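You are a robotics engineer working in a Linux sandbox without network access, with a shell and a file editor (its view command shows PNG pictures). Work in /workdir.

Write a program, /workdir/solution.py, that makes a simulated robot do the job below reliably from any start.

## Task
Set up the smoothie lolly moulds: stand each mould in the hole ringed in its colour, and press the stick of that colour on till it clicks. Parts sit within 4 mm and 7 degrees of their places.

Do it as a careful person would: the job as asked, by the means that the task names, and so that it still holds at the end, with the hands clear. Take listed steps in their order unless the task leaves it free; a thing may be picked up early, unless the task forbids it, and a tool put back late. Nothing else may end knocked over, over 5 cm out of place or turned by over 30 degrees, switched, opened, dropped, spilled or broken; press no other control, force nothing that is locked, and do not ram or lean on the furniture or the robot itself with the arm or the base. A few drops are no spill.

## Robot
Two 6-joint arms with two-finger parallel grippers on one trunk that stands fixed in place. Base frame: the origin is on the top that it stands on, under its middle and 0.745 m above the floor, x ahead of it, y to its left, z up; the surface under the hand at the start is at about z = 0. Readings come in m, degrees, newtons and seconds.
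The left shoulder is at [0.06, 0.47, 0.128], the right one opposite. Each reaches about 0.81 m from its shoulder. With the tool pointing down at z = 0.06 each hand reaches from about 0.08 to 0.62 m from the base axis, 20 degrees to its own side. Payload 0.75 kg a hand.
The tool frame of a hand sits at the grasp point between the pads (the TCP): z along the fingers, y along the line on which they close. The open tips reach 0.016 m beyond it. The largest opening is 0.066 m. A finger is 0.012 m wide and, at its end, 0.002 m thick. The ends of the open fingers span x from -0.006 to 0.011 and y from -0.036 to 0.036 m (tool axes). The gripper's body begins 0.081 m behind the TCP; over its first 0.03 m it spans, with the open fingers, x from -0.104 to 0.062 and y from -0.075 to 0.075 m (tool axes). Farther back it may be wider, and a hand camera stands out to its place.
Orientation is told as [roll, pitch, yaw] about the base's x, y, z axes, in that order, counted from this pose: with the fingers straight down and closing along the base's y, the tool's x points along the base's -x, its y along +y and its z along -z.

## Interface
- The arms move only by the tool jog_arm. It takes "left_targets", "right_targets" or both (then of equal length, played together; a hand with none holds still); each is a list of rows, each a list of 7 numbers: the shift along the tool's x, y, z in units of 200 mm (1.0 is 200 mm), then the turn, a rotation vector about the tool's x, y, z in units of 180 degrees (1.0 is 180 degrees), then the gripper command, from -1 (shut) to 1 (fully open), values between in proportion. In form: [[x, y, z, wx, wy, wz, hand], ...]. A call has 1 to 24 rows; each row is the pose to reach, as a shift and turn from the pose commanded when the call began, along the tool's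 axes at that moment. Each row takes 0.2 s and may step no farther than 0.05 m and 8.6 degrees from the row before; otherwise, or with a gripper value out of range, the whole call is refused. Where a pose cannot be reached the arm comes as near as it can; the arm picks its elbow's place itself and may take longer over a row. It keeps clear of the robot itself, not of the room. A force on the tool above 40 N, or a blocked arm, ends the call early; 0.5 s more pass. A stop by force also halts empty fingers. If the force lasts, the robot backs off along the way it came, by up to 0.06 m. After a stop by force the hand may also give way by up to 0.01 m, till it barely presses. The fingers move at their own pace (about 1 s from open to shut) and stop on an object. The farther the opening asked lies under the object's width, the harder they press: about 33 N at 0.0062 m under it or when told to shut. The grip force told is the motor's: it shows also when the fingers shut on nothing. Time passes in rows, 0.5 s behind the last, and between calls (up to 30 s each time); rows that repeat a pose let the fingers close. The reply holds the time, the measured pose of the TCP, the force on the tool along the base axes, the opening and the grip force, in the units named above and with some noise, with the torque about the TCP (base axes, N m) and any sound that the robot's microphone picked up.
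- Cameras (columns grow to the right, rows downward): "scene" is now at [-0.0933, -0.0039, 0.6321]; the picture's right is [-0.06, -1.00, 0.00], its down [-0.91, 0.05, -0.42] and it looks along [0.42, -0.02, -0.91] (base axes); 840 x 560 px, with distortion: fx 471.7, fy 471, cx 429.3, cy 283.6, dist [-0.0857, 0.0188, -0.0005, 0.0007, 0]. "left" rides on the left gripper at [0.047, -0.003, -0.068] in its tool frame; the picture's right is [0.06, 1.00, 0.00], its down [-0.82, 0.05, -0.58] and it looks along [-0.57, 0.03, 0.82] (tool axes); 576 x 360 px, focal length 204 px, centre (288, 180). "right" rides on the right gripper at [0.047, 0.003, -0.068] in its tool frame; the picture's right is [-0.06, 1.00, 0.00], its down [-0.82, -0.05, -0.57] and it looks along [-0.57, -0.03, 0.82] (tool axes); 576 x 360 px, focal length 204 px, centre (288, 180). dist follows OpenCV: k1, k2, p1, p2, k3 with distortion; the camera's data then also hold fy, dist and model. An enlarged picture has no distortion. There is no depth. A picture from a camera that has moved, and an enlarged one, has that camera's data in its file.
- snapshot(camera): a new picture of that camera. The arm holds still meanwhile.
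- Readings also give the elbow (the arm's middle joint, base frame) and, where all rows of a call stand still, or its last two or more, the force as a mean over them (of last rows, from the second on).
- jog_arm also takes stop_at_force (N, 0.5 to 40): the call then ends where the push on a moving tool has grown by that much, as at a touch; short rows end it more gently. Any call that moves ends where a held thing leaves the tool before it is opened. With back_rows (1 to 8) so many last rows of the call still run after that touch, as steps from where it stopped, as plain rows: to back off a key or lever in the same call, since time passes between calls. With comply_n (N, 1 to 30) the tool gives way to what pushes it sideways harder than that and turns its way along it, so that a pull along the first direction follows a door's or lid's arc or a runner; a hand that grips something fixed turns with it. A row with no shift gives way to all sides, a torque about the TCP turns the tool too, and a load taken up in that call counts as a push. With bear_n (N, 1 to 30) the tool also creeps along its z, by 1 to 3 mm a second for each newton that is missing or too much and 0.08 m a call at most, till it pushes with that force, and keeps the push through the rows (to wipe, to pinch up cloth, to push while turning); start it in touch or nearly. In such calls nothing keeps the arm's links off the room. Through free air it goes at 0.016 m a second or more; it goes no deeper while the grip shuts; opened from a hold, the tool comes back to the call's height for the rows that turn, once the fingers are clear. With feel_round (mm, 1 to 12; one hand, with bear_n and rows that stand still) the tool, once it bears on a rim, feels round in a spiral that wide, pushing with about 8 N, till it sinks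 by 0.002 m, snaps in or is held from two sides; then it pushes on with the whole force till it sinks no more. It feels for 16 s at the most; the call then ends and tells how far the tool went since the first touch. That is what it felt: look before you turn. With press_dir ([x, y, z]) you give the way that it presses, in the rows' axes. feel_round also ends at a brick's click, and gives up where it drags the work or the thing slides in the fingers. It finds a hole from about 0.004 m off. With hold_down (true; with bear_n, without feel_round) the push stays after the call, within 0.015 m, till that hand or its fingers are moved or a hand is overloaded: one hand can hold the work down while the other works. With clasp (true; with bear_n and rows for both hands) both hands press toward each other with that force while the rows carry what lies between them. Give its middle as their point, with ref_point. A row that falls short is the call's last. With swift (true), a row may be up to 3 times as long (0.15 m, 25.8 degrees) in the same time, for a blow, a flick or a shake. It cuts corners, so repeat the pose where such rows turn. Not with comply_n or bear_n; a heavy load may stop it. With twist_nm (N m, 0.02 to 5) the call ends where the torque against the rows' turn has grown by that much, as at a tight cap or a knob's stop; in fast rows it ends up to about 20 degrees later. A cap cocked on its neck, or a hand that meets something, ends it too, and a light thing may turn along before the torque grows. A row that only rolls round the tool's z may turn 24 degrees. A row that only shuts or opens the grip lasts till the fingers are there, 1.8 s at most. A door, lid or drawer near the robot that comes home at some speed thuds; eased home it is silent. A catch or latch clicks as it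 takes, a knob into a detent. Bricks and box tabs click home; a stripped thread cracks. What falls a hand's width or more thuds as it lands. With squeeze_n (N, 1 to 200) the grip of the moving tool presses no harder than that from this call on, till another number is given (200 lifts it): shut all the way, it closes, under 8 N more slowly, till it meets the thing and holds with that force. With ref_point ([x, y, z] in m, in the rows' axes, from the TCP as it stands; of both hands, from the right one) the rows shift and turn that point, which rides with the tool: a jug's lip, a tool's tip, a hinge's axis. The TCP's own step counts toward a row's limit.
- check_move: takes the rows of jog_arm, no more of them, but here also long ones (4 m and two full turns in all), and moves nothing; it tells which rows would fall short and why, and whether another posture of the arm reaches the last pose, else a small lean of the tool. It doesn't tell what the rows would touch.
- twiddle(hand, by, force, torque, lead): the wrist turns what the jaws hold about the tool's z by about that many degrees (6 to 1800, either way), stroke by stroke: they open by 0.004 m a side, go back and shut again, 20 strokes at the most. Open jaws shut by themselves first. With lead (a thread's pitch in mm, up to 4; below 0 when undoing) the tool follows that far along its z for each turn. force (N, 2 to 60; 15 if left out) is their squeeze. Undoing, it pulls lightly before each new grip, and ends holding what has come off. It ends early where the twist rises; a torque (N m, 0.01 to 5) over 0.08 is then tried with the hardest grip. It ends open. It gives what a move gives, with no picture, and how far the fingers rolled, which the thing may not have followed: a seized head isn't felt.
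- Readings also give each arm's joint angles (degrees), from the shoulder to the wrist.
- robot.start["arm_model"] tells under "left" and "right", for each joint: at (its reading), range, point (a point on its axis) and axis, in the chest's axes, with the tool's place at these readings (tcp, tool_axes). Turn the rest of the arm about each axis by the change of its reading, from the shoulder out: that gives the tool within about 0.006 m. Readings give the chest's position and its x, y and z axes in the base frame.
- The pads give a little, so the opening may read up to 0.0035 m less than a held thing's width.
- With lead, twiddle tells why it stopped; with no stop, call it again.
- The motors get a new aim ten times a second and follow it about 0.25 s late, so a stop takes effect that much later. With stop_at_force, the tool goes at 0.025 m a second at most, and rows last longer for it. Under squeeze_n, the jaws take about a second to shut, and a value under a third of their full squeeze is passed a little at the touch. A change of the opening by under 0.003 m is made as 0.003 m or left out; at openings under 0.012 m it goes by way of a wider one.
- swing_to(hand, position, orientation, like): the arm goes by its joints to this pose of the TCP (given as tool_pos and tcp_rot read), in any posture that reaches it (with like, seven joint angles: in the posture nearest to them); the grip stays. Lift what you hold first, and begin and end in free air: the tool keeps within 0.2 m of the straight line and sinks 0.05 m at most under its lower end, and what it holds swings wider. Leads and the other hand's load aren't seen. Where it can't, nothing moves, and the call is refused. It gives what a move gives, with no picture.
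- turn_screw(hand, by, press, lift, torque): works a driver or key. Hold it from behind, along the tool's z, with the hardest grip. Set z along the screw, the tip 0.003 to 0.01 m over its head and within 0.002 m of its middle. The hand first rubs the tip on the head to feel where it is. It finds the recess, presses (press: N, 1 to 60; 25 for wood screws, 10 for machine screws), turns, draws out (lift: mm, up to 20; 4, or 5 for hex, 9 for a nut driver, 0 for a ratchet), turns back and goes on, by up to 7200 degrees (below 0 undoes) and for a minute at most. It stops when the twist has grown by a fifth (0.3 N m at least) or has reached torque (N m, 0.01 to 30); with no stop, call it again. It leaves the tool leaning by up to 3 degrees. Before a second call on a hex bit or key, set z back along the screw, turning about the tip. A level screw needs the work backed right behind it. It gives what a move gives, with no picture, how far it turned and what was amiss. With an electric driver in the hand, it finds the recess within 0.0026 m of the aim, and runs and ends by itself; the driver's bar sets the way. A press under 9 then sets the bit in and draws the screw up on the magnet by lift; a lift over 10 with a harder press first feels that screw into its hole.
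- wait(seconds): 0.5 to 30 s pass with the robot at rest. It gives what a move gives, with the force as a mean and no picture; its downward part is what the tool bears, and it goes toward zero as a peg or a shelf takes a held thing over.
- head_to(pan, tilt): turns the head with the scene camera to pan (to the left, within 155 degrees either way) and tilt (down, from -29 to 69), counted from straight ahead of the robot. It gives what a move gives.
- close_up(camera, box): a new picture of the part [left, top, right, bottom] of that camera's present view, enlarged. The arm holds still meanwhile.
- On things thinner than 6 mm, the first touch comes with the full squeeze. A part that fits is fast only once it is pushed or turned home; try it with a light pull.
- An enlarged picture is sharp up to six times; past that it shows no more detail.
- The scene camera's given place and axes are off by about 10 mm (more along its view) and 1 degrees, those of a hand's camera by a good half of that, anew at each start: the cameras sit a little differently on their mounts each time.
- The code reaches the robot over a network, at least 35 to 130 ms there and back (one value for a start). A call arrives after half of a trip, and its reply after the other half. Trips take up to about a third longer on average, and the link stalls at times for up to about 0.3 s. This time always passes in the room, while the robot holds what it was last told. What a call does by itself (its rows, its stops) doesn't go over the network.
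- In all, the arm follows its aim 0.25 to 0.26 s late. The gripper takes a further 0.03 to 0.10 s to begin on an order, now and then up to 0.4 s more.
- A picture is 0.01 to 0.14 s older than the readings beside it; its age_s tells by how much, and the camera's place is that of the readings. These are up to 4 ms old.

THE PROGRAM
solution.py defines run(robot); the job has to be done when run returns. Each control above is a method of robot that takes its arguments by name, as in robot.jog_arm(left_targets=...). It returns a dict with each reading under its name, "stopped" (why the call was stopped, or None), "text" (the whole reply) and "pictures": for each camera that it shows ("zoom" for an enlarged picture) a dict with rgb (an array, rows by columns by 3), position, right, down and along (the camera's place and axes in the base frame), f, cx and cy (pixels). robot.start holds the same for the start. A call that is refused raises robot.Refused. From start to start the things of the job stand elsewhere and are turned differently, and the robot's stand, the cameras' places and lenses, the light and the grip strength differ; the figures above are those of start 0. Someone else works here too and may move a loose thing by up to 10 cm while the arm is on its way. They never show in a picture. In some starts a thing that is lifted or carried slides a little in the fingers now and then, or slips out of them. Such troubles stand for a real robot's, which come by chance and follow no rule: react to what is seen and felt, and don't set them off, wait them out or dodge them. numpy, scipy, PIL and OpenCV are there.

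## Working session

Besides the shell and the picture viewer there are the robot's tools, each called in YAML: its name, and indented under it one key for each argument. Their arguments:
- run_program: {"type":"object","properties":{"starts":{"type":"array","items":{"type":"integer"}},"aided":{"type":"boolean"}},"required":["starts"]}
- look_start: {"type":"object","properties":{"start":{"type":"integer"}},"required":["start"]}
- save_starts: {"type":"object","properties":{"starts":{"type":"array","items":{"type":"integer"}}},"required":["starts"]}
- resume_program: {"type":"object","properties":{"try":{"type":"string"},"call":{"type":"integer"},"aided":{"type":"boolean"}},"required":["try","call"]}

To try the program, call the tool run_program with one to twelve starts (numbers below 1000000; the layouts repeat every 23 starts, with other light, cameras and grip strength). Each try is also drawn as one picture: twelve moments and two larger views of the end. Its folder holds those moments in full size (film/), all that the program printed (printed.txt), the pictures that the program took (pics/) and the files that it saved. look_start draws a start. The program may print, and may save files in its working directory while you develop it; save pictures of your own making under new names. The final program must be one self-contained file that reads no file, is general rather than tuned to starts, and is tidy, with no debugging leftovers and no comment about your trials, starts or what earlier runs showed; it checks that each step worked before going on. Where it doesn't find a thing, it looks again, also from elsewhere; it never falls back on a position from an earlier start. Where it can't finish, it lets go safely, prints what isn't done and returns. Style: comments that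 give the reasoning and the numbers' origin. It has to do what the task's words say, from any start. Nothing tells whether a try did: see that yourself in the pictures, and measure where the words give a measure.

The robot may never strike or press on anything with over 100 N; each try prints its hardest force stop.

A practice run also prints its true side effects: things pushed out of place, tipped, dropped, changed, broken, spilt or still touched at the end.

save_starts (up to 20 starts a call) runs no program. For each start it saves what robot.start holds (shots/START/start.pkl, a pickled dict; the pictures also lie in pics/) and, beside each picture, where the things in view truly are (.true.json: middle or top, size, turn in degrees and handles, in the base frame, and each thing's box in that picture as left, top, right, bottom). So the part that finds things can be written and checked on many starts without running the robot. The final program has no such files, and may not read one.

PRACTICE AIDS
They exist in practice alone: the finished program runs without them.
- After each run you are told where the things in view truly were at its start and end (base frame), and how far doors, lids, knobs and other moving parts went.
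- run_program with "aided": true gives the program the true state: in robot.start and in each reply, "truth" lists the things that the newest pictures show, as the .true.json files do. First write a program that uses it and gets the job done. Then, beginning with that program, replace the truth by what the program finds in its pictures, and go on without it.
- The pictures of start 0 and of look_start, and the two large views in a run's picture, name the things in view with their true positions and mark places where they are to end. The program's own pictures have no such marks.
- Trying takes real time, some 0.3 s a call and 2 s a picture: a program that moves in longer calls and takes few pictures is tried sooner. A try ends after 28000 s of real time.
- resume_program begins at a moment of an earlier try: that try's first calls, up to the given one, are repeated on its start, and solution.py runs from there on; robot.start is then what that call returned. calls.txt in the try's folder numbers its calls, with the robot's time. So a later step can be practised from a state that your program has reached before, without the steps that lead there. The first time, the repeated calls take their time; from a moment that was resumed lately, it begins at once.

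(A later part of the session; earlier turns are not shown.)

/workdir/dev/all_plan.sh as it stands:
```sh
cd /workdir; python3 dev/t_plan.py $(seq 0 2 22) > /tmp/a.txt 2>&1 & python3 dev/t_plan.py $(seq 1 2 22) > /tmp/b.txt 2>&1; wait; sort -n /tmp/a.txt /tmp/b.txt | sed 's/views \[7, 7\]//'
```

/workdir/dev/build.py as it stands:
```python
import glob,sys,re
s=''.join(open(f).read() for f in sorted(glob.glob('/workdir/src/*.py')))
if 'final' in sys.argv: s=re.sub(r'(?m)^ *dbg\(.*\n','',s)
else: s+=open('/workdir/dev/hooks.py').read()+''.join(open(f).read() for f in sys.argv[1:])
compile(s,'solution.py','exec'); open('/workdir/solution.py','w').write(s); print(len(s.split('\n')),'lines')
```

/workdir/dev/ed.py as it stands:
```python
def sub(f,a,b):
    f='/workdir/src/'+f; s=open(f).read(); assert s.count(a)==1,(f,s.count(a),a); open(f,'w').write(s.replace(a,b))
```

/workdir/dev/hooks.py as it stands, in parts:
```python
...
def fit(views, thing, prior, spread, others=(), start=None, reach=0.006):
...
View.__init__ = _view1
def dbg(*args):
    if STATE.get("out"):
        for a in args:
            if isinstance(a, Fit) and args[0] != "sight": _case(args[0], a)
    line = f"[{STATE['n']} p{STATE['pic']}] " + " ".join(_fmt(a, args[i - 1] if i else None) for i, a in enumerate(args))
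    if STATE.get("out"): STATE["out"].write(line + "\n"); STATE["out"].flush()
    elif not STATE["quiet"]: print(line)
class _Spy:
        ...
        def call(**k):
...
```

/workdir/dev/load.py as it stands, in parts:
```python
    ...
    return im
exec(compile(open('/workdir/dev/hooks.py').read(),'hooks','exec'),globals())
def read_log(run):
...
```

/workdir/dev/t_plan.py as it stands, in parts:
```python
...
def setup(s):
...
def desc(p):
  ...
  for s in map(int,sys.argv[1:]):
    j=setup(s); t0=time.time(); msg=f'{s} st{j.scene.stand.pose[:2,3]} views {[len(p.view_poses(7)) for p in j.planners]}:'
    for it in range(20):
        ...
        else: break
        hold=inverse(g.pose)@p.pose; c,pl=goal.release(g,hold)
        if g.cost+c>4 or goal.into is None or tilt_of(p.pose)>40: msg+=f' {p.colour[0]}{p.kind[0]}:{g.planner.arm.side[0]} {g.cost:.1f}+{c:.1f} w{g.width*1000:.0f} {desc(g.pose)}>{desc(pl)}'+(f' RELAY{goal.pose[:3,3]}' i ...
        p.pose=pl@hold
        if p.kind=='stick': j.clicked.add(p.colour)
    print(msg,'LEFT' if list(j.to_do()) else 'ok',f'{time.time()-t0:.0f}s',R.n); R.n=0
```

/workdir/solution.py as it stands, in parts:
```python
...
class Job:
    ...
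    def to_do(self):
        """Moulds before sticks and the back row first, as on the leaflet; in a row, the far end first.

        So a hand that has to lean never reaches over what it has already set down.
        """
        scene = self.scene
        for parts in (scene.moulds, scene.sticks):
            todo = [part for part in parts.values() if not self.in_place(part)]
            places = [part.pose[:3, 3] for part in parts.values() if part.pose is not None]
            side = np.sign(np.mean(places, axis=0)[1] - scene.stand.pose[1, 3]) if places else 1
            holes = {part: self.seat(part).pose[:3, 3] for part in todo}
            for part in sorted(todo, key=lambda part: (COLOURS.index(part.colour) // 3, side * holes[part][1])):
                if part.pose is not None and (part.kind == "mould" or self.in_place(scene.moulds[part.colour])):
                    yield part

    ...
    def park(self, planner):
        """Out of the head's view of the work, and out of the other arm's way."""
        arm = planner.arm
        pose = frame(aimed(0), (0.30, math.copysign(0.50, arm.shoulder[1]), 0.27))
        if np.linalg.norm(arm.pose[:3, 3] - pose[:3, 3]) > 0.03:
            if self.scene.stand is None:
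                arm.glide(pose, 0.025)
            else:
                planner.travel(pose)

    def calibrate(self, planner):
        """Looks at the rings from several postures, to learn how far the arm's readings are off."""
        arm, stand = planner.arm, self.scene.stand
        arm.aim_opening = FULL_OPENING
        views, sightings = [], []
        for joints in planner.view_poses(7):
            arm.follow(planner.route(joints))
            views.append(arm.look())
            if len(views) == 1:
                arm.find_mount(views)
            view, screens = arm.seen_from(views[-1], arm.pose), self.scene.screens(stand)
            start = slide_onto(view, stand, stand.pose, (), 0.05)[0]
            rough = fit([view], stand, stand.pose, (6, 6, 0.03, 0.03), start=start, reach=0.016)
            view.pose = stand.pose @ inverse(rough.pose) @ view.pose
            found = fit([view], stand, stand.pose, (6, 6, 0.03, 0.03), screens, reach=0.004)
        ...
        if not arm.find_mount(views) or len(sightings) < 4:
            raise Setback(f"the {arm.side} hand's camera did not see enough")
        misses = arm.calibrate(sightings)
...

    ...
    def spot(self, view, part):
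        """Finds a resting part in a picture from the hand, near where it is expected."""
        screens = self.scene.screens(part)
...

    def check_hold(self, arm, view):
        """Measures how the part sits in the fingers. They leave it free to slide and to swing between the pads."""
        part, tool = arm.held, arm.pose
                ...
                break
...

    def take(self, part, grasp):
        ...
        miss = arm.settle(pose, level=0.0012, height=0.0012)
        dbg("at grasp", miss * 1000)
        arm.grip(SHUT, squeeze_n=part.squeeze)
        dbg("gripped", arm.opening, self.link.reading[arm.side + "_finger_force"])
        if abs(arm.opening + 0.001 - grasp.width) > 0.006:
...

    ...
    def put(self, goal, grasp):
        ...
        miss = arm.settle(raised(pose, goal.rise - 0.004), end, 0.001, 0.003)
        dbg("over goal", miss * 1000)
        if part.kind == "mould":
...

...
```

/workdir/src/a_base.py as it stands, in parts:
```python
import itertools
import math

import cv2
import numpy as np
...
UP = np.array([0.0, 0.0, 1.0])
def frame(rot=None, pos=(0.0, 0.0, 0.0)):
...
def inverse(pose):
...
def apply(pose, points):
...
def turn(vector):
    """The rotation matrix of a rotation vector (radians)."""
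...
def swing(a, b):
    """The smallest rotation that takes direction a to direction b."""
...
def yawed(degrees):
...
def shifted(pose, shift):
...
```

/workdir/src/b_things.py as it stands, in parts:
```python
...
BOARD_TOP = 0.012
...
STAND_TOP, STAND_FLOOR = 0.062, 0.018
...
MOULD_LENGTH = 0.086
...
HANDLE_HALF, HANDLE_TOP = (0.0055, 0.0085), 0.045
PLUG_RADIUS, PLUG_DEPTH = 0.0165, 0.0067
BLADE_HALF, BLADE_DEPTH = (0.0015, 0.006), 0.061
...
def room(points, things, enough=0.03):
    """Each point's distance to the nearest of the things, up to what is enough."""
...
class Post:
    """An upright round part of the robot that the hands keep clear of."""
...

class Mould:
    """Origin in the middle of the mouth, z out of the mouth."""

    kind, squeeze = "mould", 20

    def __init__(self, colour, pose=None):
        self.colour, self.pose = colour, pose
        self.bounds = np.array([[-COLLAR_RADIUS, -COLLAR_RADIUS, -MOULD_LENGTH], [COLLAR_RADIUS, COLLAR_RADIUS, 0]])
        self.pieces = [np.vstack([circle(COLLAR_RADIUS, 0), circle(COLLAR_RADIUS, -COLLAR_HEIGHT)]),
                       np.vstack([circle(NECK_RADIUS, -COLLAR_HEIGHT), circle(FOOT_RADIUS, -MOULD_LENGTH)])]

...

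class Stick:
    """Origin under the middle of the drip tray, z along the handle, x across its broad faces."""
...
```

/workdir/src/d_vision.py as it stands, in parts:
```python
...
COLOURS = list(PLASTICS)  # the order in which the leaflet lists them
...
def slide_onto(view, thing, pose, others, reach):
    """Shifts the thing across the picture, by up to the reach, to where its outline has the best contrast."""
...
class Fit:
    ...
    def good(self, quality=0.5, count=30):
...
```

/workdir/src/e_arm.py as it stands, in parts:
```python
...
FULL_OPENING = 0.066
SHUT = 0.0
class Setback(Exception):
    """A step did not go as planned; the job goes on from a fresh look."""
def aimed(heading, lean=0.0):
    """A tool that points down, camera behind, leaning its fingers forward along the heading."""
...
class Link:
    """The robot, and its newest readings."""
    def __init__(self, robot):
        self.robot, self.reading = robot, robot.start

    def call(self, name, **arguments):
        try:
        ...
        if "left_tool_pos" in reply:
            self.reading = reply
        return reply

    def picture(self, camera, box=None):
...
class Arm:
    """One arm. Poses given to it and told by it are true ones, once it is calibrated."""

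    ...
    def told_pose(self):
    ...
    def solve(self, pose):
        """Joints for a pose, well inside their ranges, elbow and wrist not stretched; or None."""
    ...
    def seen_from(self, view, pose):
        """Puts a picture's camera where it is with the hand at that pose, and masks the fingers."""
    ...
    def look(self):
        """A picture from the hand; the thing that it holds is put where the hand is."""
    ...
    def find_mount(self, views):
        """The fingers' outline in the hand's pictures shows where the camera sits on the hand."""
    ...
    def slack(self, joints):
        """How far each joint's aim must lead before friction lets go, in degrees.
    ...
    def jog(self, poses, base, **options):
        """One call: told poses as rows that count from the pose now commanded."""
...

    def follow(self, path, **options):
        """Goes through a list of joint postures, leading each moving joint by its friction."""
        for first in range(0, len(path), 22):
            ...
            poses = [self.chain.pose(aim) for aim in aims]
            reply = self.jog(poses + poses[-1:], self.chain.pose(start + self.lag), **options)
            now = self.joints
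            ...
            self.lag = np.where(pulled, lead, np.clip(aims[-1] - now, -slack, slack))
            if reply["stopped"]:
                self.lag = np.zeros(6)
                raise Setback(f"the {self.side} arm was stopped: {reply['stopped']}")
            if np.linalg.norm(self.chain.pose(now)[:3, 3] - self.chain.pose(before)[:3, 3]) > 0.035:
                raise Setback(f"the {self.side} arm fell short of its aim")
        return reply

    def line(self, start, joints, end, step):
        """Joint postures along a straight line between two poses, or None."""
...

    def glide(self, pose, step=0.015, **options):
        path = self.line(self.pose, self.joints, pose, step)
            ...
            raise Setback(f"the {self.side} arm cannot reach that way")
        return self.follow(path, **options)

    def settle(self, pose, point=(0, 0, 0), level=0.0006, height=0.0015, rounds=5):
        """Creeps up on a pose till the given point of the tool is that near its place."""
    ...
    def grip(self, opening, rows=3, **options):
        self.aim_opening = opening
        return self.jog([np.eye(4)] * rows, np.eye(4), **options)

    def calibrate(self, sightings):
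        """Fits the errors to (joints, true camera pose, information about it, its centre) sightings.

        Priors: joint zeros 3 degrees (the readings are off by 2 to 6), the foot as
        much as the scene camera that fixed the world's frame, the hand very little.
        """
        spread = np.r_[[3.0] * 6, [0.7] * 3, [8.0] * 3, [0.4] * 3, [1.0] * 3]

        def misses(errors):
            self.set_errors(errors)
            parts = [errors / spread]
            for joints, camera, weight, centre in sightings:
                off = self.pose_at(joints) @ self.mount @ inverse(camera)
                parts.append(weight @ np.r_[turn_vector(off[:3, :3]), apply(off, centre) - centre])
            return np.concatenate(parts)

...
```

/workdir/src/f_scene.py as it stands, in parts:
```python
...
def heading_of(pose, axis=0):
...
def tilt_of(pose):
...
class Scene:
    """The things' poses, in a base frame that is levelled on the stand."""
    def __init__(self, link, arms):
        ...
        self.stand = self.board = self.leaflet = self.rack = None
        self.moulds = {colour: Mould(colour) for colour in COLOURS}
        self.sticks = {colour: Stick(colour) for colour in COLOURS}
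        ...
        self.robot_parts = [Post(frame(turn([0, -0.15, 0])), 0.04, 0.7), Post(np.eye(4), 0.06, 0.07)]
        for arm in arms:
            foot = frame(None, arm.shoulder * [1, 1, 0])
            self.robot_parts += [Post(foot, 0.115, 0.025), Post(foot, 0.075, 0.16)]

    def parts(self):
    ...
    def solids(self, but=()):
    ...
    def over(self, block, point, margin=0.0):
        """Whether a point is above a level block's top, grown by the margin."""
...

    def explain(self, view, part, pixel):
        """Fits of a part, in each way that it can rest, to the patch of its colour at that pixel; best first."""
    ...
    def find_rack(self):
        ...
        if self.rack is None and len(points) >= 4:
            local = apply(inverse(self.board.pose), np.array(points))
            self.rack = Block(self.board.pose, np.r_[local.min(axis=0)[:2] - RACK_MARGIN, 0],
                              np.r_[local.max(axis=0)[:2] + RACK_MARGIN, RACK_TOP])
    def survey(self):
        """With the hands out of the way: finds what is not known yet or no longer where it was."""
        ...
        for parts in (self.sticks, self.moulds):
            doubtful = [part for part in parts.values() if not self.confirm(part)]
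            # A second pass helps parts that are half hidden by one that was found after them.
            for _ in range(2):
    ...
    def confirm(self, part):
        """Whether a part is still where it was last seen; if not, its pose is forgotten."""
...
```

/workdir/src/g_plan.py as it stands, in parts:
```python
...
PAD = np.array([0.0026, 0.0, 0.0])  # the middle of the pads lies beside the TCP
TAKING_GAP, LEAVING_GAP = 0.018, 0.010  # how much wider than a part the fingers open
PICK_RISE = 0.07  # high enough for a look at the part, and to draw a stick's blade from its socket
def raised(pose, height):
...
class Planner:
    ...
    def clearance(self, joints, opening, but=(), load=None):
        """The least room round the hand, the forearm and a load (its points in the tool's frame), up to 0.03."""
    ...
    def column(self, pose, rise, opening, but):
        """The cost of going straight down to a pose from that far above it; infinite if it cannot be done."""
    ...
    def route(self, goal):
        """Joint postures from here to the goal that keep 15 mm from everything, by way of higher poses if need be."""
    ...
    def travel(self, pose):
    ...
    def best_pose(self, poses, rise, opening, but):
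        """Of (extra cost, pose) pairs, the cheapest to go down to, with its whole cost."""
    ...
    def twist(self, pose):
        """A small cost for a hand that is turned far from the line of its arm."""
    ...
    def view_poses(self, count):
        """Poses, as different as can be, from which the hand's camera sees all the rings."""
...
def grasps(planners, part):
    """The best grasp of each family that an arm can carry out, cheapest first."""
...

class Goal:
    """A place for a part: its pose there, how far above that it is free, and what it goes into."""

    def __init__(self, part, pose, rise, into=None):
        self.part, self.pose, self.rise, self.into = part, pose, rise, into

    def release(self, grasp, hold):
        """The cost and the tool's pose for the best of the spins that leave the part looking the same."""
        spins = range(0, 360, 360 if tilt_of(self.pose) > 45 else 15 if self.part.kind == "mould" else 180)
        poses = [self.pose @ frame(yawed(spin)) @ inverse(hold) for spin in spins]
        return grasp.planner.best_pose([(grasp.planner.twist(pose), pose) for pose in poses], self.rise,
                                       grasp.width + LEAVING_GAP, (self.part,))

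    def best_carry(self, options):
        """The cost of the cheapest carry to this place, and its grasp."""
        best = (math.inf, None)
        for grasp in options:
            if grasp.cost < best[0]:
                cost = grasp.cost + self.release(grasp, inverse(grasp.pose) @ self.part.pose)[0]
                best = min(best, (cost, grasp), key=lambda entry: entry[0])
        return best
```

```bash
cd /workdir/dev && python3 - <<'E'
from load import *
L=read_log(12); print(repr(L[252][2]['heard']))
E
cp -r /workdir/src /workdir/dev/src_v1
cat > /workdir/src/h_job.py <<'E'


# --------------------------------------------------------------------------
# Taking a part and setting it down, with a look before every close move.
# --------------------------------------------------------------------------

class Handler(Planner):
    def park(self):
        """Out of the head's view of the work, and out of the other arm's way."""
        arm = self.arm
        pose = frame(aimed(0), (0.30, math.copysign(0.50, arm.shoulder[1]), 0.27))
        if np.linalg.norm(arm.pose[:3, 3] - pose[:3, 3]) > 0.03:
            if self.scene.stand is None:
                arm.glide(pose, 0.025)
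            else:
                self.travel(pose)

    def calibrate(self):
        """Looks at the rings from several postures, to learn how far the arm's readings are off."""
        arm, stand = self.arm, self.scene.stand
        arm.aim_opening = FULL_OPENING
        views, sightings = [], []
        for joints in self.view_poses(7):
            arm.follow(self.route(joints))
            views.append(arm.look())
            if len(views) == 1:
                arm.find_mount(views)
            view, screens = arm.seen_from(views[-1], arm.pose), self.scene.screens(stand)
            start = slide_onto(view, stand, stand.pose, (), 0.05)[0]
            rough = fit([view], stand, stand.pose, (6, 6, 0.03, 0.03), start=start, reach=0.016)
            view.pose = stand.pose @ inverse(rough.pose) @ view.pose
            found = fit([view], stand, stand.pose, (6, 6, 0.03, 0.03), screens, reach=0.004)
            dbg("sight", arm.side, rough, found)
            if found.good(0.6, 80):
                # The joints' play adds about 0.1 degrees and 0.4 mm to what the picture leaves open.
                doubt = np.linalg.inv(found.information) + np.diag([math.radians(0.1) ** 2] * 3 + [0.0004 ** 2] * 3)
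                camera = stand.pose @ inverse(found.pose) @ view.pose
                sightings.append((arm.joints, camera, np.linalg.inv(np.linalg.cholesky(doubt)), stand.pose[:3, 3]))
                arm.calibrate(sightings)
        if not arm.find_mount(views) or len(sightings) < 4:
            raise Setback(f"the {arm.side} hand's camera did not see enough")
        misses = arm.calibrate(sightings)
        dbg("calibrated", arm.side, misses, arm.errors, (arm.mount - arm.told_mount)[:3, 3] * 1000)
        arm.calibrated = True

    def spot(self, part):
        """Finds a resting part in a picture from the hand, near where it is expected."""
        view, screens = self.arm.look(), self.scene.screens(part)
        starts = part.pose, slide_onto(view, part, part.pose, screens, 0.012)[0]
        found = max((fit([view], part, part.pose, (1.0, 12, 0.008, 0.002), screens, start) for start in starts),
                    key=lambda found: found.quality)
        dbg("spot", part, found)
        if not found.good(0.5, 30):
            raise Setback(f"the {part} is not where it was expected")
        part.pose = found.pose

    def check_hold(self, view):
        """Measures how the part sits in the fingers. They leave it free to slide and to swing between the pads."""
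        arm, part, tool = self.arm, self.arm.held, self.arm.pose
        if arm.has_lost():
            raise Setback(f"the {part} slipped out of the fingers")
        screens, best = self.scene.screens(part), None
        for degrees, slide in itertools.product((0, 8, -8, 18, -18, 30, -30), (0, -0.007, 0.007)):
            swung = tool @ frame(None, PAD) @ frame(turn([0, math.radians(degrees), 0])) @ frame(None, -PAD) @ arm.hold
            found = fit([view], part, raised(swung, slide), (2, 3, 0.004, 0.004), screens, reach=0.005)
            # The hold that was known is given up only for one that fits clearly better.
            if best is None or found.quality > best.quality + 0.08:
                best = found
            if best.good(0.6):
                break
        dbg("hold", part, best, inverse(tool) @ best.pose)
        if not best.good(0.4):
            raise Setback(f"the {part} does not sit right in the fingers")
        arm.hold, part.pose = inverse(tool) @ best.pose, best.pose

    def take(self, part, grasp):
        arm, hold = self.arm, inverse(grasp.pose) @ part.pose
        arm.aim_opening = grasp.width + TAKING_GAP
        self.travel(raised(grasp.pose, PICK_RISE))
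        self.spot(part)
        arm.glide(raised(part.pose @ inverse(hold), PICK_RISE / 2), 0.01)
        self.spot(part)
        pose = part.pose @ inverse(hold)
        arm.settle(raised(pose, PICK_RISE / 2), level=0.0012, height=0.01)
        arm.glide(pose, 0.01, tolerance=0.008)
        miss = arm.settle(pose, level=0.0012, height=0.0012)
        dbg("at grasp", miss * 1000)
        arm.grip(SHUT, squeeze_n=part.squeeze)
        dbg("gripped", arm.opening, arm.link.reading[arm.side + "_finger_force"])
        # The pads give, and a mould's collar does too: the opening reads up to 5 mm less than the width.
        if not -0.009 < arm.opening - grasp.width < 0.004 or arm.opening < 0.005:
            arm.grip(grasp.width + TAKING_GAP)
            raise Setback(f"the fingers missed the {part}")
        arm.held, arm.held_width, arm.hold = part, grasp.width, inverse(arm.pose) @ part.pose
        self.origin = Goal(part, part.pose, PICK_RISE)
        arm.glide(raised(arm.pose, PICK_RISE), 0.01)
        self.check_hold(arm.look())

    def aim(self, goal, planned):
        """The tool's pose, near the planned one, that puts the held part at its goal.

        Both are measured in one picture, so that the errors of arm and camera cancel.
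        """
        arm, view, target, place = self.arm, self.arm.look(), goal.into, goal.pose[:3, 3]
        self.check_hold(view)
        if target is not None:
            found = fit([view], target, target.pose, (0.5, 0.5, 0.003, 0.002), self.scene.screens(target), reach=0.005)
            dbg("goal", target, found)
            if found.good(0.45, 20):
                place = apply(found.pose @ inverse(target.pose), place)
            elif found.count >= 40 * found.quality:  # enough of it is in view to tell
                raise Setback(f"the place for the {goal.part} is not as expected")
        would_be = planned @ arm.hold
        return frame(swing(would_be[:3, 2], goal.pose[:3, 2]) @ would_be[:3, :3], place) @ inverse(arm.hold)

    def put(self, goal):
        arm, part = self.arm, goal.part
        pose = goal.release(self, arm.held_width, arm.hold)[1]
        if pose is None:
            raise Setback(f"the {part} cannot be set down there as it sits in the fingers")
        self.travel(raised(pose, goal.rise))
        pose = self.aim(goal, pose)
        miss = arm.settle(raised(pose, goal.rise - 0.004), apply(arm.hold, [0, 0, part.bounds[0, 2]]), 0.001, 0.003)
        dbg("over goal", miss * 1000)
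        if isinstance(goal.into, Mould):
            self.press(goal, pose)
        else:
            self.lower(goal, pose)
        self.let_go()
        self.spot(part)

    def lower(self, goal, pose):
        """Down to 1 mm over the goal: the last look comes when the part's end is already in its hole."""
        arm, part = self.arm, goal.part
        if goal.into is not None:
            arm.glide(raised(pose, 0.02), 0.008, tolerance=0.008)
            pose = self.aim(goal, pose)
            if part.pose[2, 3] > goal.pose[2, 3] + 0.03:
                raise Setback(f"the {part} caught on the edge of its hole")
            arm.settle(raised(pose, 0.02), apply(arm.hold, [0, 0, -0.06]), 0.0007, 0.003)
        arm.glide(raised(pose, 0.002), 0.006, tolerance=0.008)
        miss = arm.settle(raised(pose, 0.001), apply(arm.hold, part.middle), 0.001, 0.001, 3)
        dbg("set down", miss * 1000)

    def press(self, goal, pose):
        """Brings the plug to the mouth and bears down till it snaps; if it does not, lifts it and aims anew."""
        arm, stick = self.arm, goal.part
        for feel in ({}, {}, {"feel_round": 3}):
            arm.glide(raised(pose, 0.035), 0.008, tolerance=0.008)
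            pose = self.aim(goal, pose)
            pose = shifted(pose, dbg_offset())
            miss = arm.settle(raised(pose, PLUG_DEPTH + 0.004), arm.hold[:3, 3], 0.0005, 0.0015)
            arm.link.heard.clear()
            arm.glide(raised(pose, 0.004), 0.002)
            dbg("entered", miss * 1000, (arm.pose - pose)[:3, 3] * 1000)
            # Push fits go home under 6 to 30 N. More than the first push is tried only on a plug that is in the mouth.
            for force in (12, 20, 30):
                arm.bear(force, **(feel if force == 12 else {}))
                gap = arm.pose[2, 3] - pose[2, 3]
                dbg("pressed", force, (arm.pose - pose)[:3, 3] * 1000, arm.link.heard)
                if "snap" in arm.link.heard or gap > PLUG_DEPTH - 0.002:
                    break
            arm.ease_off()
            dbg("eased", (arm.pose - pose)[:3, 3] * 1000, arm.link.reading["text"])
            if "snap" in arm.link.heard:
                stick.clicked = True
                return
        raise Setback(f"the {stick} did not click")

    def let_go(self):
        arm = self.arm
        arm.held.pose = arm.pose @ arm.hold
        arm.held = None
        arm.grip(arm.held_width + LEAVING_GAP)
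        arm.glide(raised(arm.pose, 0.045), 0.01)

    def back_off(self):
        """Straight up, as far as the arm can, till the fingers and their load are over the tallest thing."""
        arm = self.arm
        if arm.held and arm.has_lost():
            arm.held.pose, arm.held = None, None
        points = np.vstack([[[0, 0, 0.016]]] + ([apply(arm.hold, np.vstack(arm.held.pieces))] if arm.held else []))
        wanted = STAND_FLOOR + MOULD_LENGTH + HANDLE_TOP + 0.015 - apply(arm.pose, points)[:, 2].min()
        for rise in np.arange(wanted, 0.005, -0.02):
            path = arm.line(arm.pose, arm.joints, raised(arm.pose, rise), 0.012)
            if path and min(self.clearance(joints, arm.opening, self.scene.parts()) for joints in path[-3:]) > 0:
                return arm.follow(path)

    def set_aside(self):
        """Puts the held part back where it was, or else on the nearest free spot."""
        arm, part = self.arm, self.arm.held
        self.check_hold(arm.look())
        for goal in [self.origin] + sorted(spare_goals(self.scene, part), key=lambda goal: goal.distance(arm.pose))[:150]:
            if goal.is_free(self.scene) and goal.release(self, arm.held_width, arm.hold)[1] is not None:
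                return self.put(goal)
        raise Setback(f"there is no place to put the {part} down")

    def lay_down(self):
        """The last resort: opens the fingers with their load just over a free spot."""
        arm, part = self.arm, self.arm.held
        depth = max(arm.pose[2, 3] - apply(arm.pose @ arm.hold, np.vstack(part.pieces))[:, 2].min(), 0.02)
        for point in sorted(self.scene.free_ground(part, 0.05), key=lambda point: np.linalg.norm(point - arm.pose[:3, 3])):
            pose = frame(arm.pose[:3, :3], point + UP * (depth + 0.005))
            if self.column(pose, 0.05, arm.held_width + LEAVING_GAP, (part,)) < math.inf:
                self.travel(raised(pose, 0.05))
                arm.glide(pose, 0.008)
                break
        self.let_go()
        part.pose = None
E
cat > /workdir/src/i_job.py <<'E'


# --------------------------------------------------------------------------
# The job.
# --------------------------------------------------------------------------

class Job:
    def __init__(self, robot):
        self.link = Link(robot)
        arms = [Arm(self.link, side) for side in ("left", "right")]
        self.scene = Scene(self.link, arms)
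        self.handlers = [Handler(arm, self.scene) for arm in arms]
        self.carries = collections.Counter()

    def in_place(self, part):
        """Within the task's 4 mm and 7 degrees; a stick must have clicked, too."""
        if part.pose is None or part.kind == "stick" and not part.clicked:
            return False
        miss = apply(part.pose, part.middle) - apply(seat(self.scene, part).pose, part.middle)
        return np.linalg.norm(miss) < 0.004 and tilt_of(part.pose) < 7

    def to_do(self):
        """Moulds before sticks and the back row first, as on the leaflet; in a row, the far end first.

        So a hand that has to lean never reaches over what it has already set down.
        """
        scene = self.scene
        for parts in (scene.moulds, scene.sticks):
            todo = [part for part in parts.values() if part.pose is not None and not self.in_place(part)]
            side = np.sign(sum(part.pose[1, 3] - scene.stand.pose[1, 3] for part in todo))
            for part in sorted(todo, key=lambda part: (COLOURS.index(part.colour) // 3, side * seat(scene, part).pose[1, 3])):
                ready = part.kind == "mould" or self.in_place(scene.moulds[part.colour])
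                if ready and not scene.sticks[part.colour].clicked and self.carries[part] < 8:
                    yield part

    def plan(self, part):
        """The grasp and the goal: the part's seat, or else a spot from which that is easier with a new grasp."""
        goal, now, options = seat(self.scene, part), part.pose, grasps(self.handlers, part)
        if not options or not goal.is_free(self.scene):
            return None, None
        best = goal.best_carry(options) + (goal,)
        between = frame(None, (now[:3, 3] + goal.pose[:3, 3]) / 2)
        # A second carry has its own risks, counted as 3; a total of 8 is good enough to stop searching.
        for spot in sorted(spare_goals(self.scene, part), key=lambda spot: spot.distance(between))[:300]:
            if best[0] < max(8, options[0].cost + 6):
                break
            first, grasp = spot.best_carry(options[:6])
            if first + 3 < best[0]:
                part.pose = spot.pose
                second = goal.best_carry(grasps(self.handlers, part))[0]
                part.pose = now
                best = min(best, (first + 3 + second, grasp, spot), key=lambda entry: entry[0])
        return best[1:]

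    def carry_next(self):
        """Takes the job one part further; False if there is nothing more that can be done."""
        for part in self.to_do():
            grasp, goal = self.plan(part)
            if grasp:
                break
        else:
            return False
        handler = grasp.planner
        for other in self.handlers:
            if other is not handler:
                other.park()
        if not handler.arm.calibrated:
            handler.calibrate()
            return True
        dbg("carry", part, handler.arm.side, grasp.cost, grasp.pose, goal.pose)
        self.carries[part] += 1
        handler.take(part, grasp)
        handler.put(goal)
        return True

    def clear_hands(self):
        for handler in self.handlers:
            for way in (handler.set_aside, handler.lay_down):
                handler.back_off()
                if handler.arm.held:
                    try:
                        way()
                    except Setback as setback:
                        dbg("SETBACK", setback)
                        print(setback)
        for handler in self.handlers:
            handler.park()

    def work(self):
        """Each round begins with free hands and a fresh look, so the last one checks the finished work."""
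        for _ in range(20):
            try:
                self.clear_hands()
                self.scene.survey()
                if not self.carry_next():
                    return
                while self.carry_next():
                    pass
            except Setback as setback:
                dbg("SETBACK", setback)
                print(setback)
        self.clear_hands()

    def not_done(self):
        parts = [*self.scene.moulds.values(), *self.scene.sticks.values()]
        return [str(part) for part in parts if not self.in_place(part)]


def run(robot):
    job = Job(robot)
    try:
        job.work()
    except Setback as setback:
        print(setback)
    left = job.not_done()
    print("Not done: " + ", ".join(left) if left else "All six moulds stand in their holes, with their sticks clicked on.")
E
python3 - <<'E'
from ed import sub
sub('a_base.py','import itertools\n','import collections\nimport itertools\n')
sub('b_things.py','''class Mould:
    """Origin in the middle of the mouth, z out of the mouth."""

    kind, squeeze = "mould", 20

    def __init__(self, colour, pose=None):
        self.colour, self.pose = colour, pose
''','''class Part:
    """A mould or a stick. Its pose is None while it is not known."""

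    kind = None

    def __init__(self, colour, pose):
        self.colour, self.pose = colour, pose

    def __str__(self):
        return f"{self.colour} {self.kind}"


class Mould(Part):
    """Origin in the middle of the mouth, z out of the mouth."""

    kind, squeeze = "mould", 20

    def __init__(self, colour, pose=None):
        super().__init__(colour, pose)
''')
sub('b_things.py','class Stick:','class Stick(Part):')
sub('b_things.py','''    def __init__(self, colour, pose=None):
        self.colour, self.pose = colour, pose
        self.bounds = np.array([[-TRAY''','''    def __init__(self, colour, pose=None):
        super().__init__(colour, pose)
        self.clicked = False
        self.bounds = np.array([[-TRAY''')
sub('e_arm.py','''        self.robot, self.reading = robot, robot.start
''','''        self.robot, self.reading = robot, robot.start
        self.heard = set()
''')
sub('e_arm.py','''            self.reading = reply
''','''            self.reading = reply
        self.heard.update(re.findall("[a-z]+", str(reply.get("heard", ""))))
''')
sub('a_base.py','import math\n','import math\nimport re\n')
sub('e_arm.py','''    def follow(self, path, **options):
        """Goes through a list of joint postures, leading each moving joint by its friction."""''','''    def follow(self, path, tolerance=0.035):
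        """Goes through a list of joint postures, leading each moving joint by its friction.

        A tool that ends farther than the tolerance from its aim has met something.
        """''')
sub('e_arm.py','self.chain.pose(start + self.lag), **options)','self.chain.pose(start + self.lag))')
sub('e_arm.py','''            if reply["stopped"]:
                self.lag = np.zeros(6)
                raise Setback(f"the {self.side} arm was stopped: {reply['stopped']}")
            if np.linalg.norm(self.chain.pose(now)[:3, 3] - self.chain.pose(before)[:3, 3]) > 0.035:
                raise Setback(f"the {self.side} arm fell short of its aim")
        return reply
''','''            if reply["stopped"]:
                self.lag = np.zeros(6)
                raise Setback(f"the {self.side} arm was stopped: {reply['stopped']}")
            if np.linalg.norm(self.chain.pose(now)[:3, 3] - self.chain.pose(before)[:3, 3]) > tolerance:
                self.lag = aims[-1] - now
                raise Setback(f"the {self.side} arm fell short of its aim")
''')
sub('e_arm.py','''    def glide(self, pose, step=0.015, **options):''','''    def glide(self, pose, step, tolerance=0.035):''')
sub('e_arm.py','''        return self.follow(path, **options)
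''','''        self.follow(path, tolerance)
''')
sub('e_arm.py','''        return self.jog([np.eye(4)] * rows, np.eye(4), **options)
''','''        return self.jog([np.eye(4)] * rows, np.eye(4), **options)

    def has_lost(self):
        """Whether the fingers have closed so far that they hold nothing any more."""
        return self.opening < 0.4 * self.held_width

    def bear(self, force, rows=8, **options):
        """Pushes straight down with that force. The push stays after the call."""
        down = self.told_pose()[:3, :3].T @ -UP
        self.jog([np.eye(4)] * rows, np.eye(4), bear_n=force, press_dir=down.tolist(), **options)

    def ease_off(self):
        """Takes a push back to the least there is, which leaves each joint leading by its friction."""
        self.bear(1, 12)
        lower = self.chain.solve(shifted(self.told_pose(), -0.002 * UP))
        self.lag = np.zeros(6) if lower is None else np.clip((lower - self.joints) / 0.1, -1, 1) * self.slack(lower)
''')
# scene
sub('f_scene.py','''        self.moulds = {colour''','''        self.sockets = []  # where sticks hung in the rack
        self.moulds = {colour''')
sub('f_scene.py','''            local = apply(inverse(self.board.pose), np.array(points))
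''','''            self.sockets, local = points, apply(inverse(self.board.pose), np.array(points))
''')
sub('f_scene.py','''    def explain(self''','''    def free_ground(self, part, size):
        """Points on the board or the table with that much level room round them, where either arm may work."""
        others = self.solids((part, self.board)) + self.robot_parts
        for x, y in itertools.product(np.arange(-0.15, 0.151, 0.03), np.arange(-0.12, 0.561, 0.04)):
            point = apply(self.stand.pose, [x, y, -0.03])
            on_board = self.over(self.board, point, -size)
            if (room(point[None], others, 0.1)[0] > size + 0.025 and (on_board or not self.over(self.board, point, size))
                    and min(np.linalg.norm(point - foot) for foot in self.feet) > 0.26):
                yield np.r_[point[:2], on_board * BOARD_TOP]

    def explain(self''')
sub('f_scene.py','''        for arm in arms:
            foot = frame(None, arm.shoulder * [1, 1, 0])
            self.robot_parts += [Post(foot, 0.115, 0.025), Post(foot, 0.075, 0.16)]
''','''        self.feet = [arm.shoulder * [1, 1, 0] for arm in arms]
        for foot in self.feet:
            self.robot_parts += [Post(frame(None, foot), 0.115, 0.025), Post(frame(None, foot), 0.075, 0.16)]
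''')
sub('f_scene.py','''            doubtful = [part for part in parts.values() if not self.confirm(part)]
''','''            # A mould is hidden under a stick that has clicked on, and goes where that goes.
            doubtful = [part for part in parts.values() if part.kind == "stick" or not self.sticks[part.colour].clicked]
            doubtful = [part for part in doubtful if not self.confirm(part)]
''')
# plan
s=open('/workdir/src/g_plan.py').read(); s=s[:s.index('class Goal:')]+'''class Goal:
    """A place for a part: its pose there, how far above that it is free, and what it goes into."""

    def __init__(self, part, pose, rise, into=None):
        self.part, self.pose, self.rise, self.into = part, pose, rise, into

    def distance(self, pose):
        """How far off the place is; one where the part would lie counts as farther."""
        return np.linalg.norm(self.pose[:3, 3] - pose[:3, 3]) + 0.2 * (tilt_of(self.pose) > 45)

    def is_free(self, scene):
        """Whether no other part is in the way down to it."""
        points = apply(self.pose, np.vstack(self.part.pieces)[::4] * [0.9, 0.9, 1])
        points = np.vstack([points + UP * height for height in np.arange(0, self.rise, 0.01)])
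        return room(points, [part for part in scene.parts() if part not in (self.part, self.into)]).min() > 0

    def release(self, planner, width, hold):
        """The cost and the tool's pose for the best of the spins that leave the part looking the same."""
        spins = range(0, 360, 360 if tilt_of(self.pose) > 45 else 15 if self.part.kind == "mould" else 180)
        poses = [self.pose @ frame(yawed(spin)) @ inverse(hold) for spin in spins]
        return planner.best_pose([(planner.twist(pose), pose) for pose in poses], self.rise, width + LEAVING_GAP, (self.part,))

    def best_carry(self, options):
        """The cost of the cheapest carry to this place, and its grasp."""
        best = (math.inf, None)
        for grasp in options:
            if grasp.cost < best[0]:
                cost = grasp.cost + self.release(grasp.planner, grasp.width, inverse(grasp.pose) @ self.part.pose)[0]
                best = min(best, (cost, grasp), key=lambda entry: entry[0])
        return best


def seat(scene, part):
    """Where a part belongs: a mould on the stand's floor, a stick on its mould, facing the front."""
    stand, mould = scene.stand, scene.moulds[part.colour]
    mouth = raised(stand.pose @ frame(None, stand.holes[part.colour]), STAND_FLOOR + MOULD_LENGTH - STAND_TOP)
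    if part.kind == "mould":
        return Goal(part, mouth, STAND_TOP - STAND_FLOOR + 0.012, stand)
    if mould.pose is not None and not part.clicked:
        mouth = frame(mouth[:3, :3], mould.pose[:3, 3])
    return Goal(part, mouth, BLADE_DEPTH + 0.012, mould)


def spare_goals(scene, part):
    """Places where a part can wait for a new grasp: free sockets for a stick, free ground for a mould."""
    if part.kind == "stick":
        goals = [Goal(part, frame(scene.stand.pose[:3, :3] @ yawed(yaw), socket), BLADE_DEPTH + 0.012)
                 for yaw in (0, 90, 30, -30, 60, -60) for socket in scene.sockets]
    else:
        (_, standing), (tilt, lying) = part.rests
        goals = [Goal(part, frame(None, point + UP * standing), 0.03) for point in scene.free_ground(part, 0.02)]
        if tilt_of(part.pose) > 45:
            level = swing(part.pose[:3, 2], turn([0, math.radians(tilt), 0])[:, 2]) @ part.pose[:3, :3]
            for point, heading in itertools.product(scene.free_ground(part, 0.05), range(0, 360, 45)):
                rot = yawed(heading) @ level
                goals.append(Goal(part, frame(rot, point + UP * lying - rot @ part.middle * [1, 1, 0]), 0.03))
    return [goal for goal in goals if part.kind == "mould" or goal.is_free(scene)]
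'''
open('/workdir/src/g_plan.py','w').write(s)
s=open('t_plan.py').read()
s=s.replace('j.planners','j.handlers').replace('goal.release(g,hold)','goal.release(g.planner,g.width,hold)').replace("if p.kind=='stick': j.clicked.add(p.colour)","if p.kind=='stick' and goal.into: p.clicked=True")
open('t_plan.py','w').write(s)
s=open('hooks.py').read()
s=s.replace("def dbg(*args):\n","def dbg_offset(): return np.zeros(3)\ndef dbg(*args):\n",1)
open('hooks.py','w').write(s)
E
cd /workdir; time bash dev/all_plan.sh | cut -c1-330
```

```text
'snap'
0 st[0.2 0. ] : rs:r 2.9+3.7 w11 h78/l36>h90/l36; os:r 1.6+2.5 w11 h-259/l24>h-270/l24; ok 1s 18
1 st[0.2 0.1] : gs:r 2.9+1.3 w11 h87/l36>h90/l36; rs:r 0.0+0.1 w11 h78/l0>h90/l0 RELAY[ 0.2 -0.1  0.1]; os:r 3.2+2.9 w11 h-259/l36>h-270/l36; ok 1s 15
2 st[0.2 0. ] : pm:l 0.5+1.5 w42 h78/l-35>h-135/l49; rs:r 2.9+3.7 w11 h78/l36>h90/l36; os:r 1.6+2.5 w11 h-259/l24>h-270/l24; ok 1s 12
3 st[0.2 0. ] : rs:r 2.9+3.8 w11 h78/l36>h90/l36; os:r 1.6+2.6 w11 h-259/l24>h-270/l24; ok 1s 15
4 st[ 0.2 -0. ] : om:l 0.4+2.7 w42 h-74/l0>h-134/l-14 RELAY[0.3 0.2 0. ]; om:l 0.8+1.5 w42 h45/l-45>h-89/l39; rs:r 1.3+3.3 w11 h78/l24>h90/l24; ok 86s 221
5 st[0.2 0. ] : rs:r 2.9+3.8 w11 h78/l36>h90/l36; os:r 1.6+2.6 w11 h-259/l24>h-270/l24; ok 1s 26
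6 st[0.2 0. ] : rs:r 2.9+3.7 w11 h78/l36>h90/l36; os:r 1.6+2.5 w11 h-259/l24>h-270/l24; ok 1s 13
7 st[0.2 0. ] : om:l 1.2+1.7 w35 h-85/l-15>h-134/l-19 RELAY[0.3 0.3 0. ]; om:l 0.7+1.7 w42 h45/l-45>h-87/l39; rs:r 2.9+3.8 w11 h78/l36>h90/l36; os:r 1.6+2.5 w11 h-259/l24>h-270/l24; ok 83s 267
8 st[0.3 0.1] : gm:l 0.7+1.8 w42 h-260/l-35>h-120/l50; gs:r 2.9+3.4 w11 h87/l36>h90/l36; rs:r 2.9+1.1 w11 h78/l36>h90/l36; ok 2s 11
9 st[ 0.3 -0. ] : ok 1s 5
10 st[ 0.3 -0. ] : NO-blue-mould NO-blue-mould NO-blue-mould NO-blue-mould NO-blue-mould NO-blue-mould NO-blue-mould NO-blue-mould NO-blue-mould NO-blue-mould LEFT 43s 8
11 st[ 0.3 -0.1] : pm:l 0.0+0.1 w42 h-45/l0>h-60/l0 RELAY[0.4 0.  0.1]; ok 2s 14
12 st[ 0.3 -0.1] : pm:l 0.9+0.7 w42 h80/l-35>h-90/l50; ok 1s 8
13 st[ 0.3 -0. ] : gm:l 1.1+1.5 w42 h-258/l-35>h-150/l49; ok 2s 7
14 st[ 0.2 -0. ] : rs:r 1.3+3.3 w11 h78/l24>h90/l24; ok 1s 19
15 st[ 0.2 -0. ] : om:l 1.0+1.6 w35 h-85/l-15>h-134/l-19 RELAY[0.3 0.2 0. ]; om:l 0.8+1.7 w42 h45/l-45>h-102/l39; rs:r 1.3+3.3 w11 h78/l24>h90/l24; ok 89s 218
16 st[0.2 0. ] : NO-blue-mould NO-blue-mould NO-blue-mould om:l 2.2+2.2 w31 h-98/l-15>h-134/l-18 RELAY[0.3 0.3 0. ]; NO-blue-mould om:l 0.7+1.0 w42 h45/l-45>h-100/l40; NO-blue-mould NO-blue-mould NO-blue-mould NO-blue-mould rs:r 2.9+3.8 w11 h78/l36>h90/l36; NO-blue-mould os:r 1.6+2.6 w11 h-259/l24>h-270/l24; NO-blue-mould NO-blu
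17 st[0.3 0.1] : gs:r 2.9+3.4 w11 h87/l36>h90/l36; ok 1s 15
18 st[0.2 0.1] : pm:l 2.9+1.1 w31 h-26/l15>h-0/l15 RELAY[0.4 0.5 0. ]; pm:l 0.2+1.5 w42 h-0/l-35>h-147/l49; om:l 1.4+1.9 w35 h-84/l-15>h-134/l-19 RELAY[0.3 0.3 0. ]; om:l 1.9+0.4 w42 h-135/l55>h3/l-29; gs:r 2.9+1.2 w11 h87/l36>h90/l36; rs:r 0.0+0.1 w11 h78/l0>h90/l0 RELAY[ 0.2 -0.1  0.1]; os:r 3.2+2.9 w11 h-259/l36>h-270/l36; ok
19 st[ 0.3 -0.1] : ok 1s 8
20 st[0.2 0. ] : rs:r 2.9+3.7 w11 h78/l36>h90/l36; os:r 1.6+2.5 w11 h-259/l24>h-270/l24; ok 1s 7
21 st[ 0.2 -0. ] : rs:r 1.3+3.3 w11 h78/l24>h90/l24; ok 1s 13
22 st[ 0.2 -0. ] : NO-blue-mould gm:l 1.9+1.0 w42 h-75/l35>h30/l-49; NO-blue-mould NO-blue-mould NO-blue-mould NO-blue-mould NO-blue-mould NO-blue-mould rs:r 1.3+3.3 w11 h78/l24>h90/l24; NO-blue-mould NO-blue-mould NO-blue-mould LEFT 10s 8
real	5m42.433s
user	8m44.670s
sys	0m0.166s
```

```bash
cd /workdir && cat > dev/t_relay.py <<'E'
from t_plan import *
for s,col in ((10,'blue'),(16,'blue'),(22,'blue'),(4,'orange')):
    j=setup(s); sc=j.scene
    for k in COLOURS:
        if k!=col and tilt_of(sc.moulds[k].pose)<10 and len(sys.argv)>1: sc.moulds[k].pose=seat(sc,sc.moulds[k]).pose
    p=sc.moulds[col]; now=p.pose; goal=seat(sc,p); opts=grasps(j.handlers,p)
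    print('==',s,now[:3,3],heading_of(now,2),[(g.planner.arm.side[0],round(g.cost,1),g.width,desc(g.pose)) for g in opts[:8]],flush=True)
    t=time.time(); res=[]
    for sp in spare_goals(sc,p):
        f,g=sp.best_carry(opts[:6])
        if f<12:
            p.pose=sp.pose; c=goal.best_carry(grasps(j.handlers,p))[0]; p.pose=now
            m=apply(sp.pose,p.middle); rad=m-j.handlers[0].arm.shoulder
            res.append((f+c,f,m[:2],heading_of(sp.pose,2),np.hypot(*rad[:2]),(heading_of(sp.pose,2)-np.degrees(np.arctan2(rad[1],rad[0])))%360))
    res.sort(key=lambda r:r[0]); print(len(res),sum(r[0]<99 for r in res),time.time()-t)
    for r in res[:8]: print('  %.1f %.1f %s h%.0f r%.2f rel%.0f'%r,flush=True)
E
(python3 dev/t_relay.py x > /tmp/relay.txt 2>&1 &)
cat >> dev/hooks.py <<'E'
import io, base64, zlib
class _P(pickle.Pickler):
    def persistent_id(s, o):
        if isinstance(o, type) and globals().get(o.__name__) is o and o.__module__ == __name__: return "cls:" + o.__name__
        if isinstance(o, _Spy): return "robot"
        if isinstance(o, np.ndarray) and o.size > 100000: return "big"
_carry = Job.carry_next
def _carry_saving(self):
    if STATE.get("out"):
        with open(f"state{STATE['n']}.pkl", "wb") as f:
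            r = self.link.reading; self.link.reading = dict(r, pictures={}); _P(f).dump(self); self.link.reading = r
    return _carry(self)
Job.carry_next = _carry_saving
def _resumed(robot, blob):
    class U(pickle.Unpickler):
        def persistent_load(s, i): return robot if i == "robot" else None if i == "big" else globals()[i[4:]]
    job = STATE["job"] = U(io.BytesIO(zlib.decompress(base64.b64decode(blob)))).load(); job.link.reading = robot.start
    return job
E
cat > dev/x_off.py <<'E'
_OFF = {}
def dbg_offset():
    a = [h.arm for h in STATE["job"].handlers if h.arm.held][0]; c = a.held.colour
    if c in _OFF: return np.zeros(3)
    _OFF[c] = np.array([(1.5, 0, 0), (0, 2, 0), (-2.5, 0, 0), (0, -3, 0), (3.5, 0, 0), (0, 4.5, 0)][len(_OFF)]) / 1000
    dbg("OFFSET", _OFF[c] * 1000); return _OFF[c]
E
python3 dev/build.py dev/x_off.py
```

```text
1822 lines
```

run_program:
  starts: [9]
  aided: true

```text
start 9: the program ran to its end; ended at 1048 s after 806 calls; force stops 0; side effects: none; picture: runs/013_start9/film.png
truly, at the start (base frame, m): red lolly mould middle [0.393, 0.067, 0.055], turned -141.0 degrees; orange lolly mould middle [0.144, 0.205, 0.043], turned -7.0 degrees; yellow lolly mould middle [0.296, 0.15, 0.055], turned -90.0 degrees; green lolly mould middle [0.455, 0.271, 0.043], turned -46.0 degrees; blue lolly mould middle [0.224, 0.173, 0.055], turned -154.0 degrees; purple lolly mould middle [0.388, 0.232, 0.055], turned 81.0 degrees; red lolly stick middle [0.296, -0.285, 0.076], turned -102.0 degrees; orange lolly stick middle [0.371, -0.285, 0.076], turned -79.0 degrees; yellow lolly stick middle [0.221, -0.205, 0.076], turned -86.0 degrees; green lolly stick middle [0.221, -0.285, 0.076], turned -93.0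 degrees; blue lolly stick middle [0.296, -0.205, 0.076], turned -100.0 degrees; purple lolly stick middle [0.371, -0.205, 0.076], turned -77.0 degrees; lolly stand middle [0.276, -0.03, 0.037], turned -90.0 degrees; grey drying board middle [0.296, -0.03, 0.039], turned -90.0 degrees; lolly leaflet middle [0.561, -0.046, 0.133], turned -91.0 degrees; green towel middle [0.361, -0.568, 0.021], its own corners [[0.401, -0.657, 0.001], [0.326, -0.655, 0.004], [0.271, -0.626, 0.003], [0.399, -0.492, 0.002]], 21% lying open
truly, at the end (base frame, m): red lolly mould middle [0.241, 0.038, 0.061], turned -153.0 degrees; orange lolly mould middle [0.241, -0.029, 0.061], turned 20.0 degrees; yellow lolly mould middle [0.242, -0.098, 0.061], turned -134.0 degrees; green lolly mould middle [0.311, 0.039, 0.061], turned -80.0 degrees; blue lolly mould middle [0.31, -0.03, 0.061], turned -155.0 degrees; purple lolly mould middle [0.309, -0.098, 0.061], turned 48.0 degrees; red lolly stick middle [0.296, -0.285, 0.076], turned -102.0 degrees; orange lolly stick middle [0.371, -0.285, 0.076], turned -79.0 degrees; yellow lolly stick middle [0.221, -0.205, 0.076], turned -86.0 degrees; green lolly stick middle [0.221, -0.285, 0.076], turned -93.0 degrees; blue lolly stick middle [0.296, -0.205, 0.076], turned -100.0 degrees; purple lolly stick middle [0.371, -0.205, 0.076], turned -77.0 degrees; green towel middle [0.361, -0.568, 0.021], its own corners [[0.401, -0.657, 0.001], [0.326, -0.655, 0.004], [0.271, -0.626, 0.003], [0.399, -0.492, 0.002]], 21% lying open
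the right hand's camera did not see enough
the right hand's camera did not see enough
the right hand's camera did not see enough
the right hand's camera did not see enough
the right hand's camera did not see enough
the right hand's camera did not see enough
the right hand's camera did not see enough
the right hand's camera did not see enough
the right hand's camera did not see enough
the right hand's camera did not see enough
the right hand's camera did not see enough
the right hand's camera did not see enough
the right hand's camera did not see enough
the right hand's camera did not see enough
the right hand's camera did not see enough
the right hand's camera did not see enough
the right hand's camera did not see enough
the right hand's camera did not see enough
the right hand's camera did not see enough
the right hand's camera did not see enough
Not done: purple mould, blue mould, green mould, yellow mould, orange mould, red mould, purple stick, blue stick, green stick, yellow stick, orange stick, red stick
```

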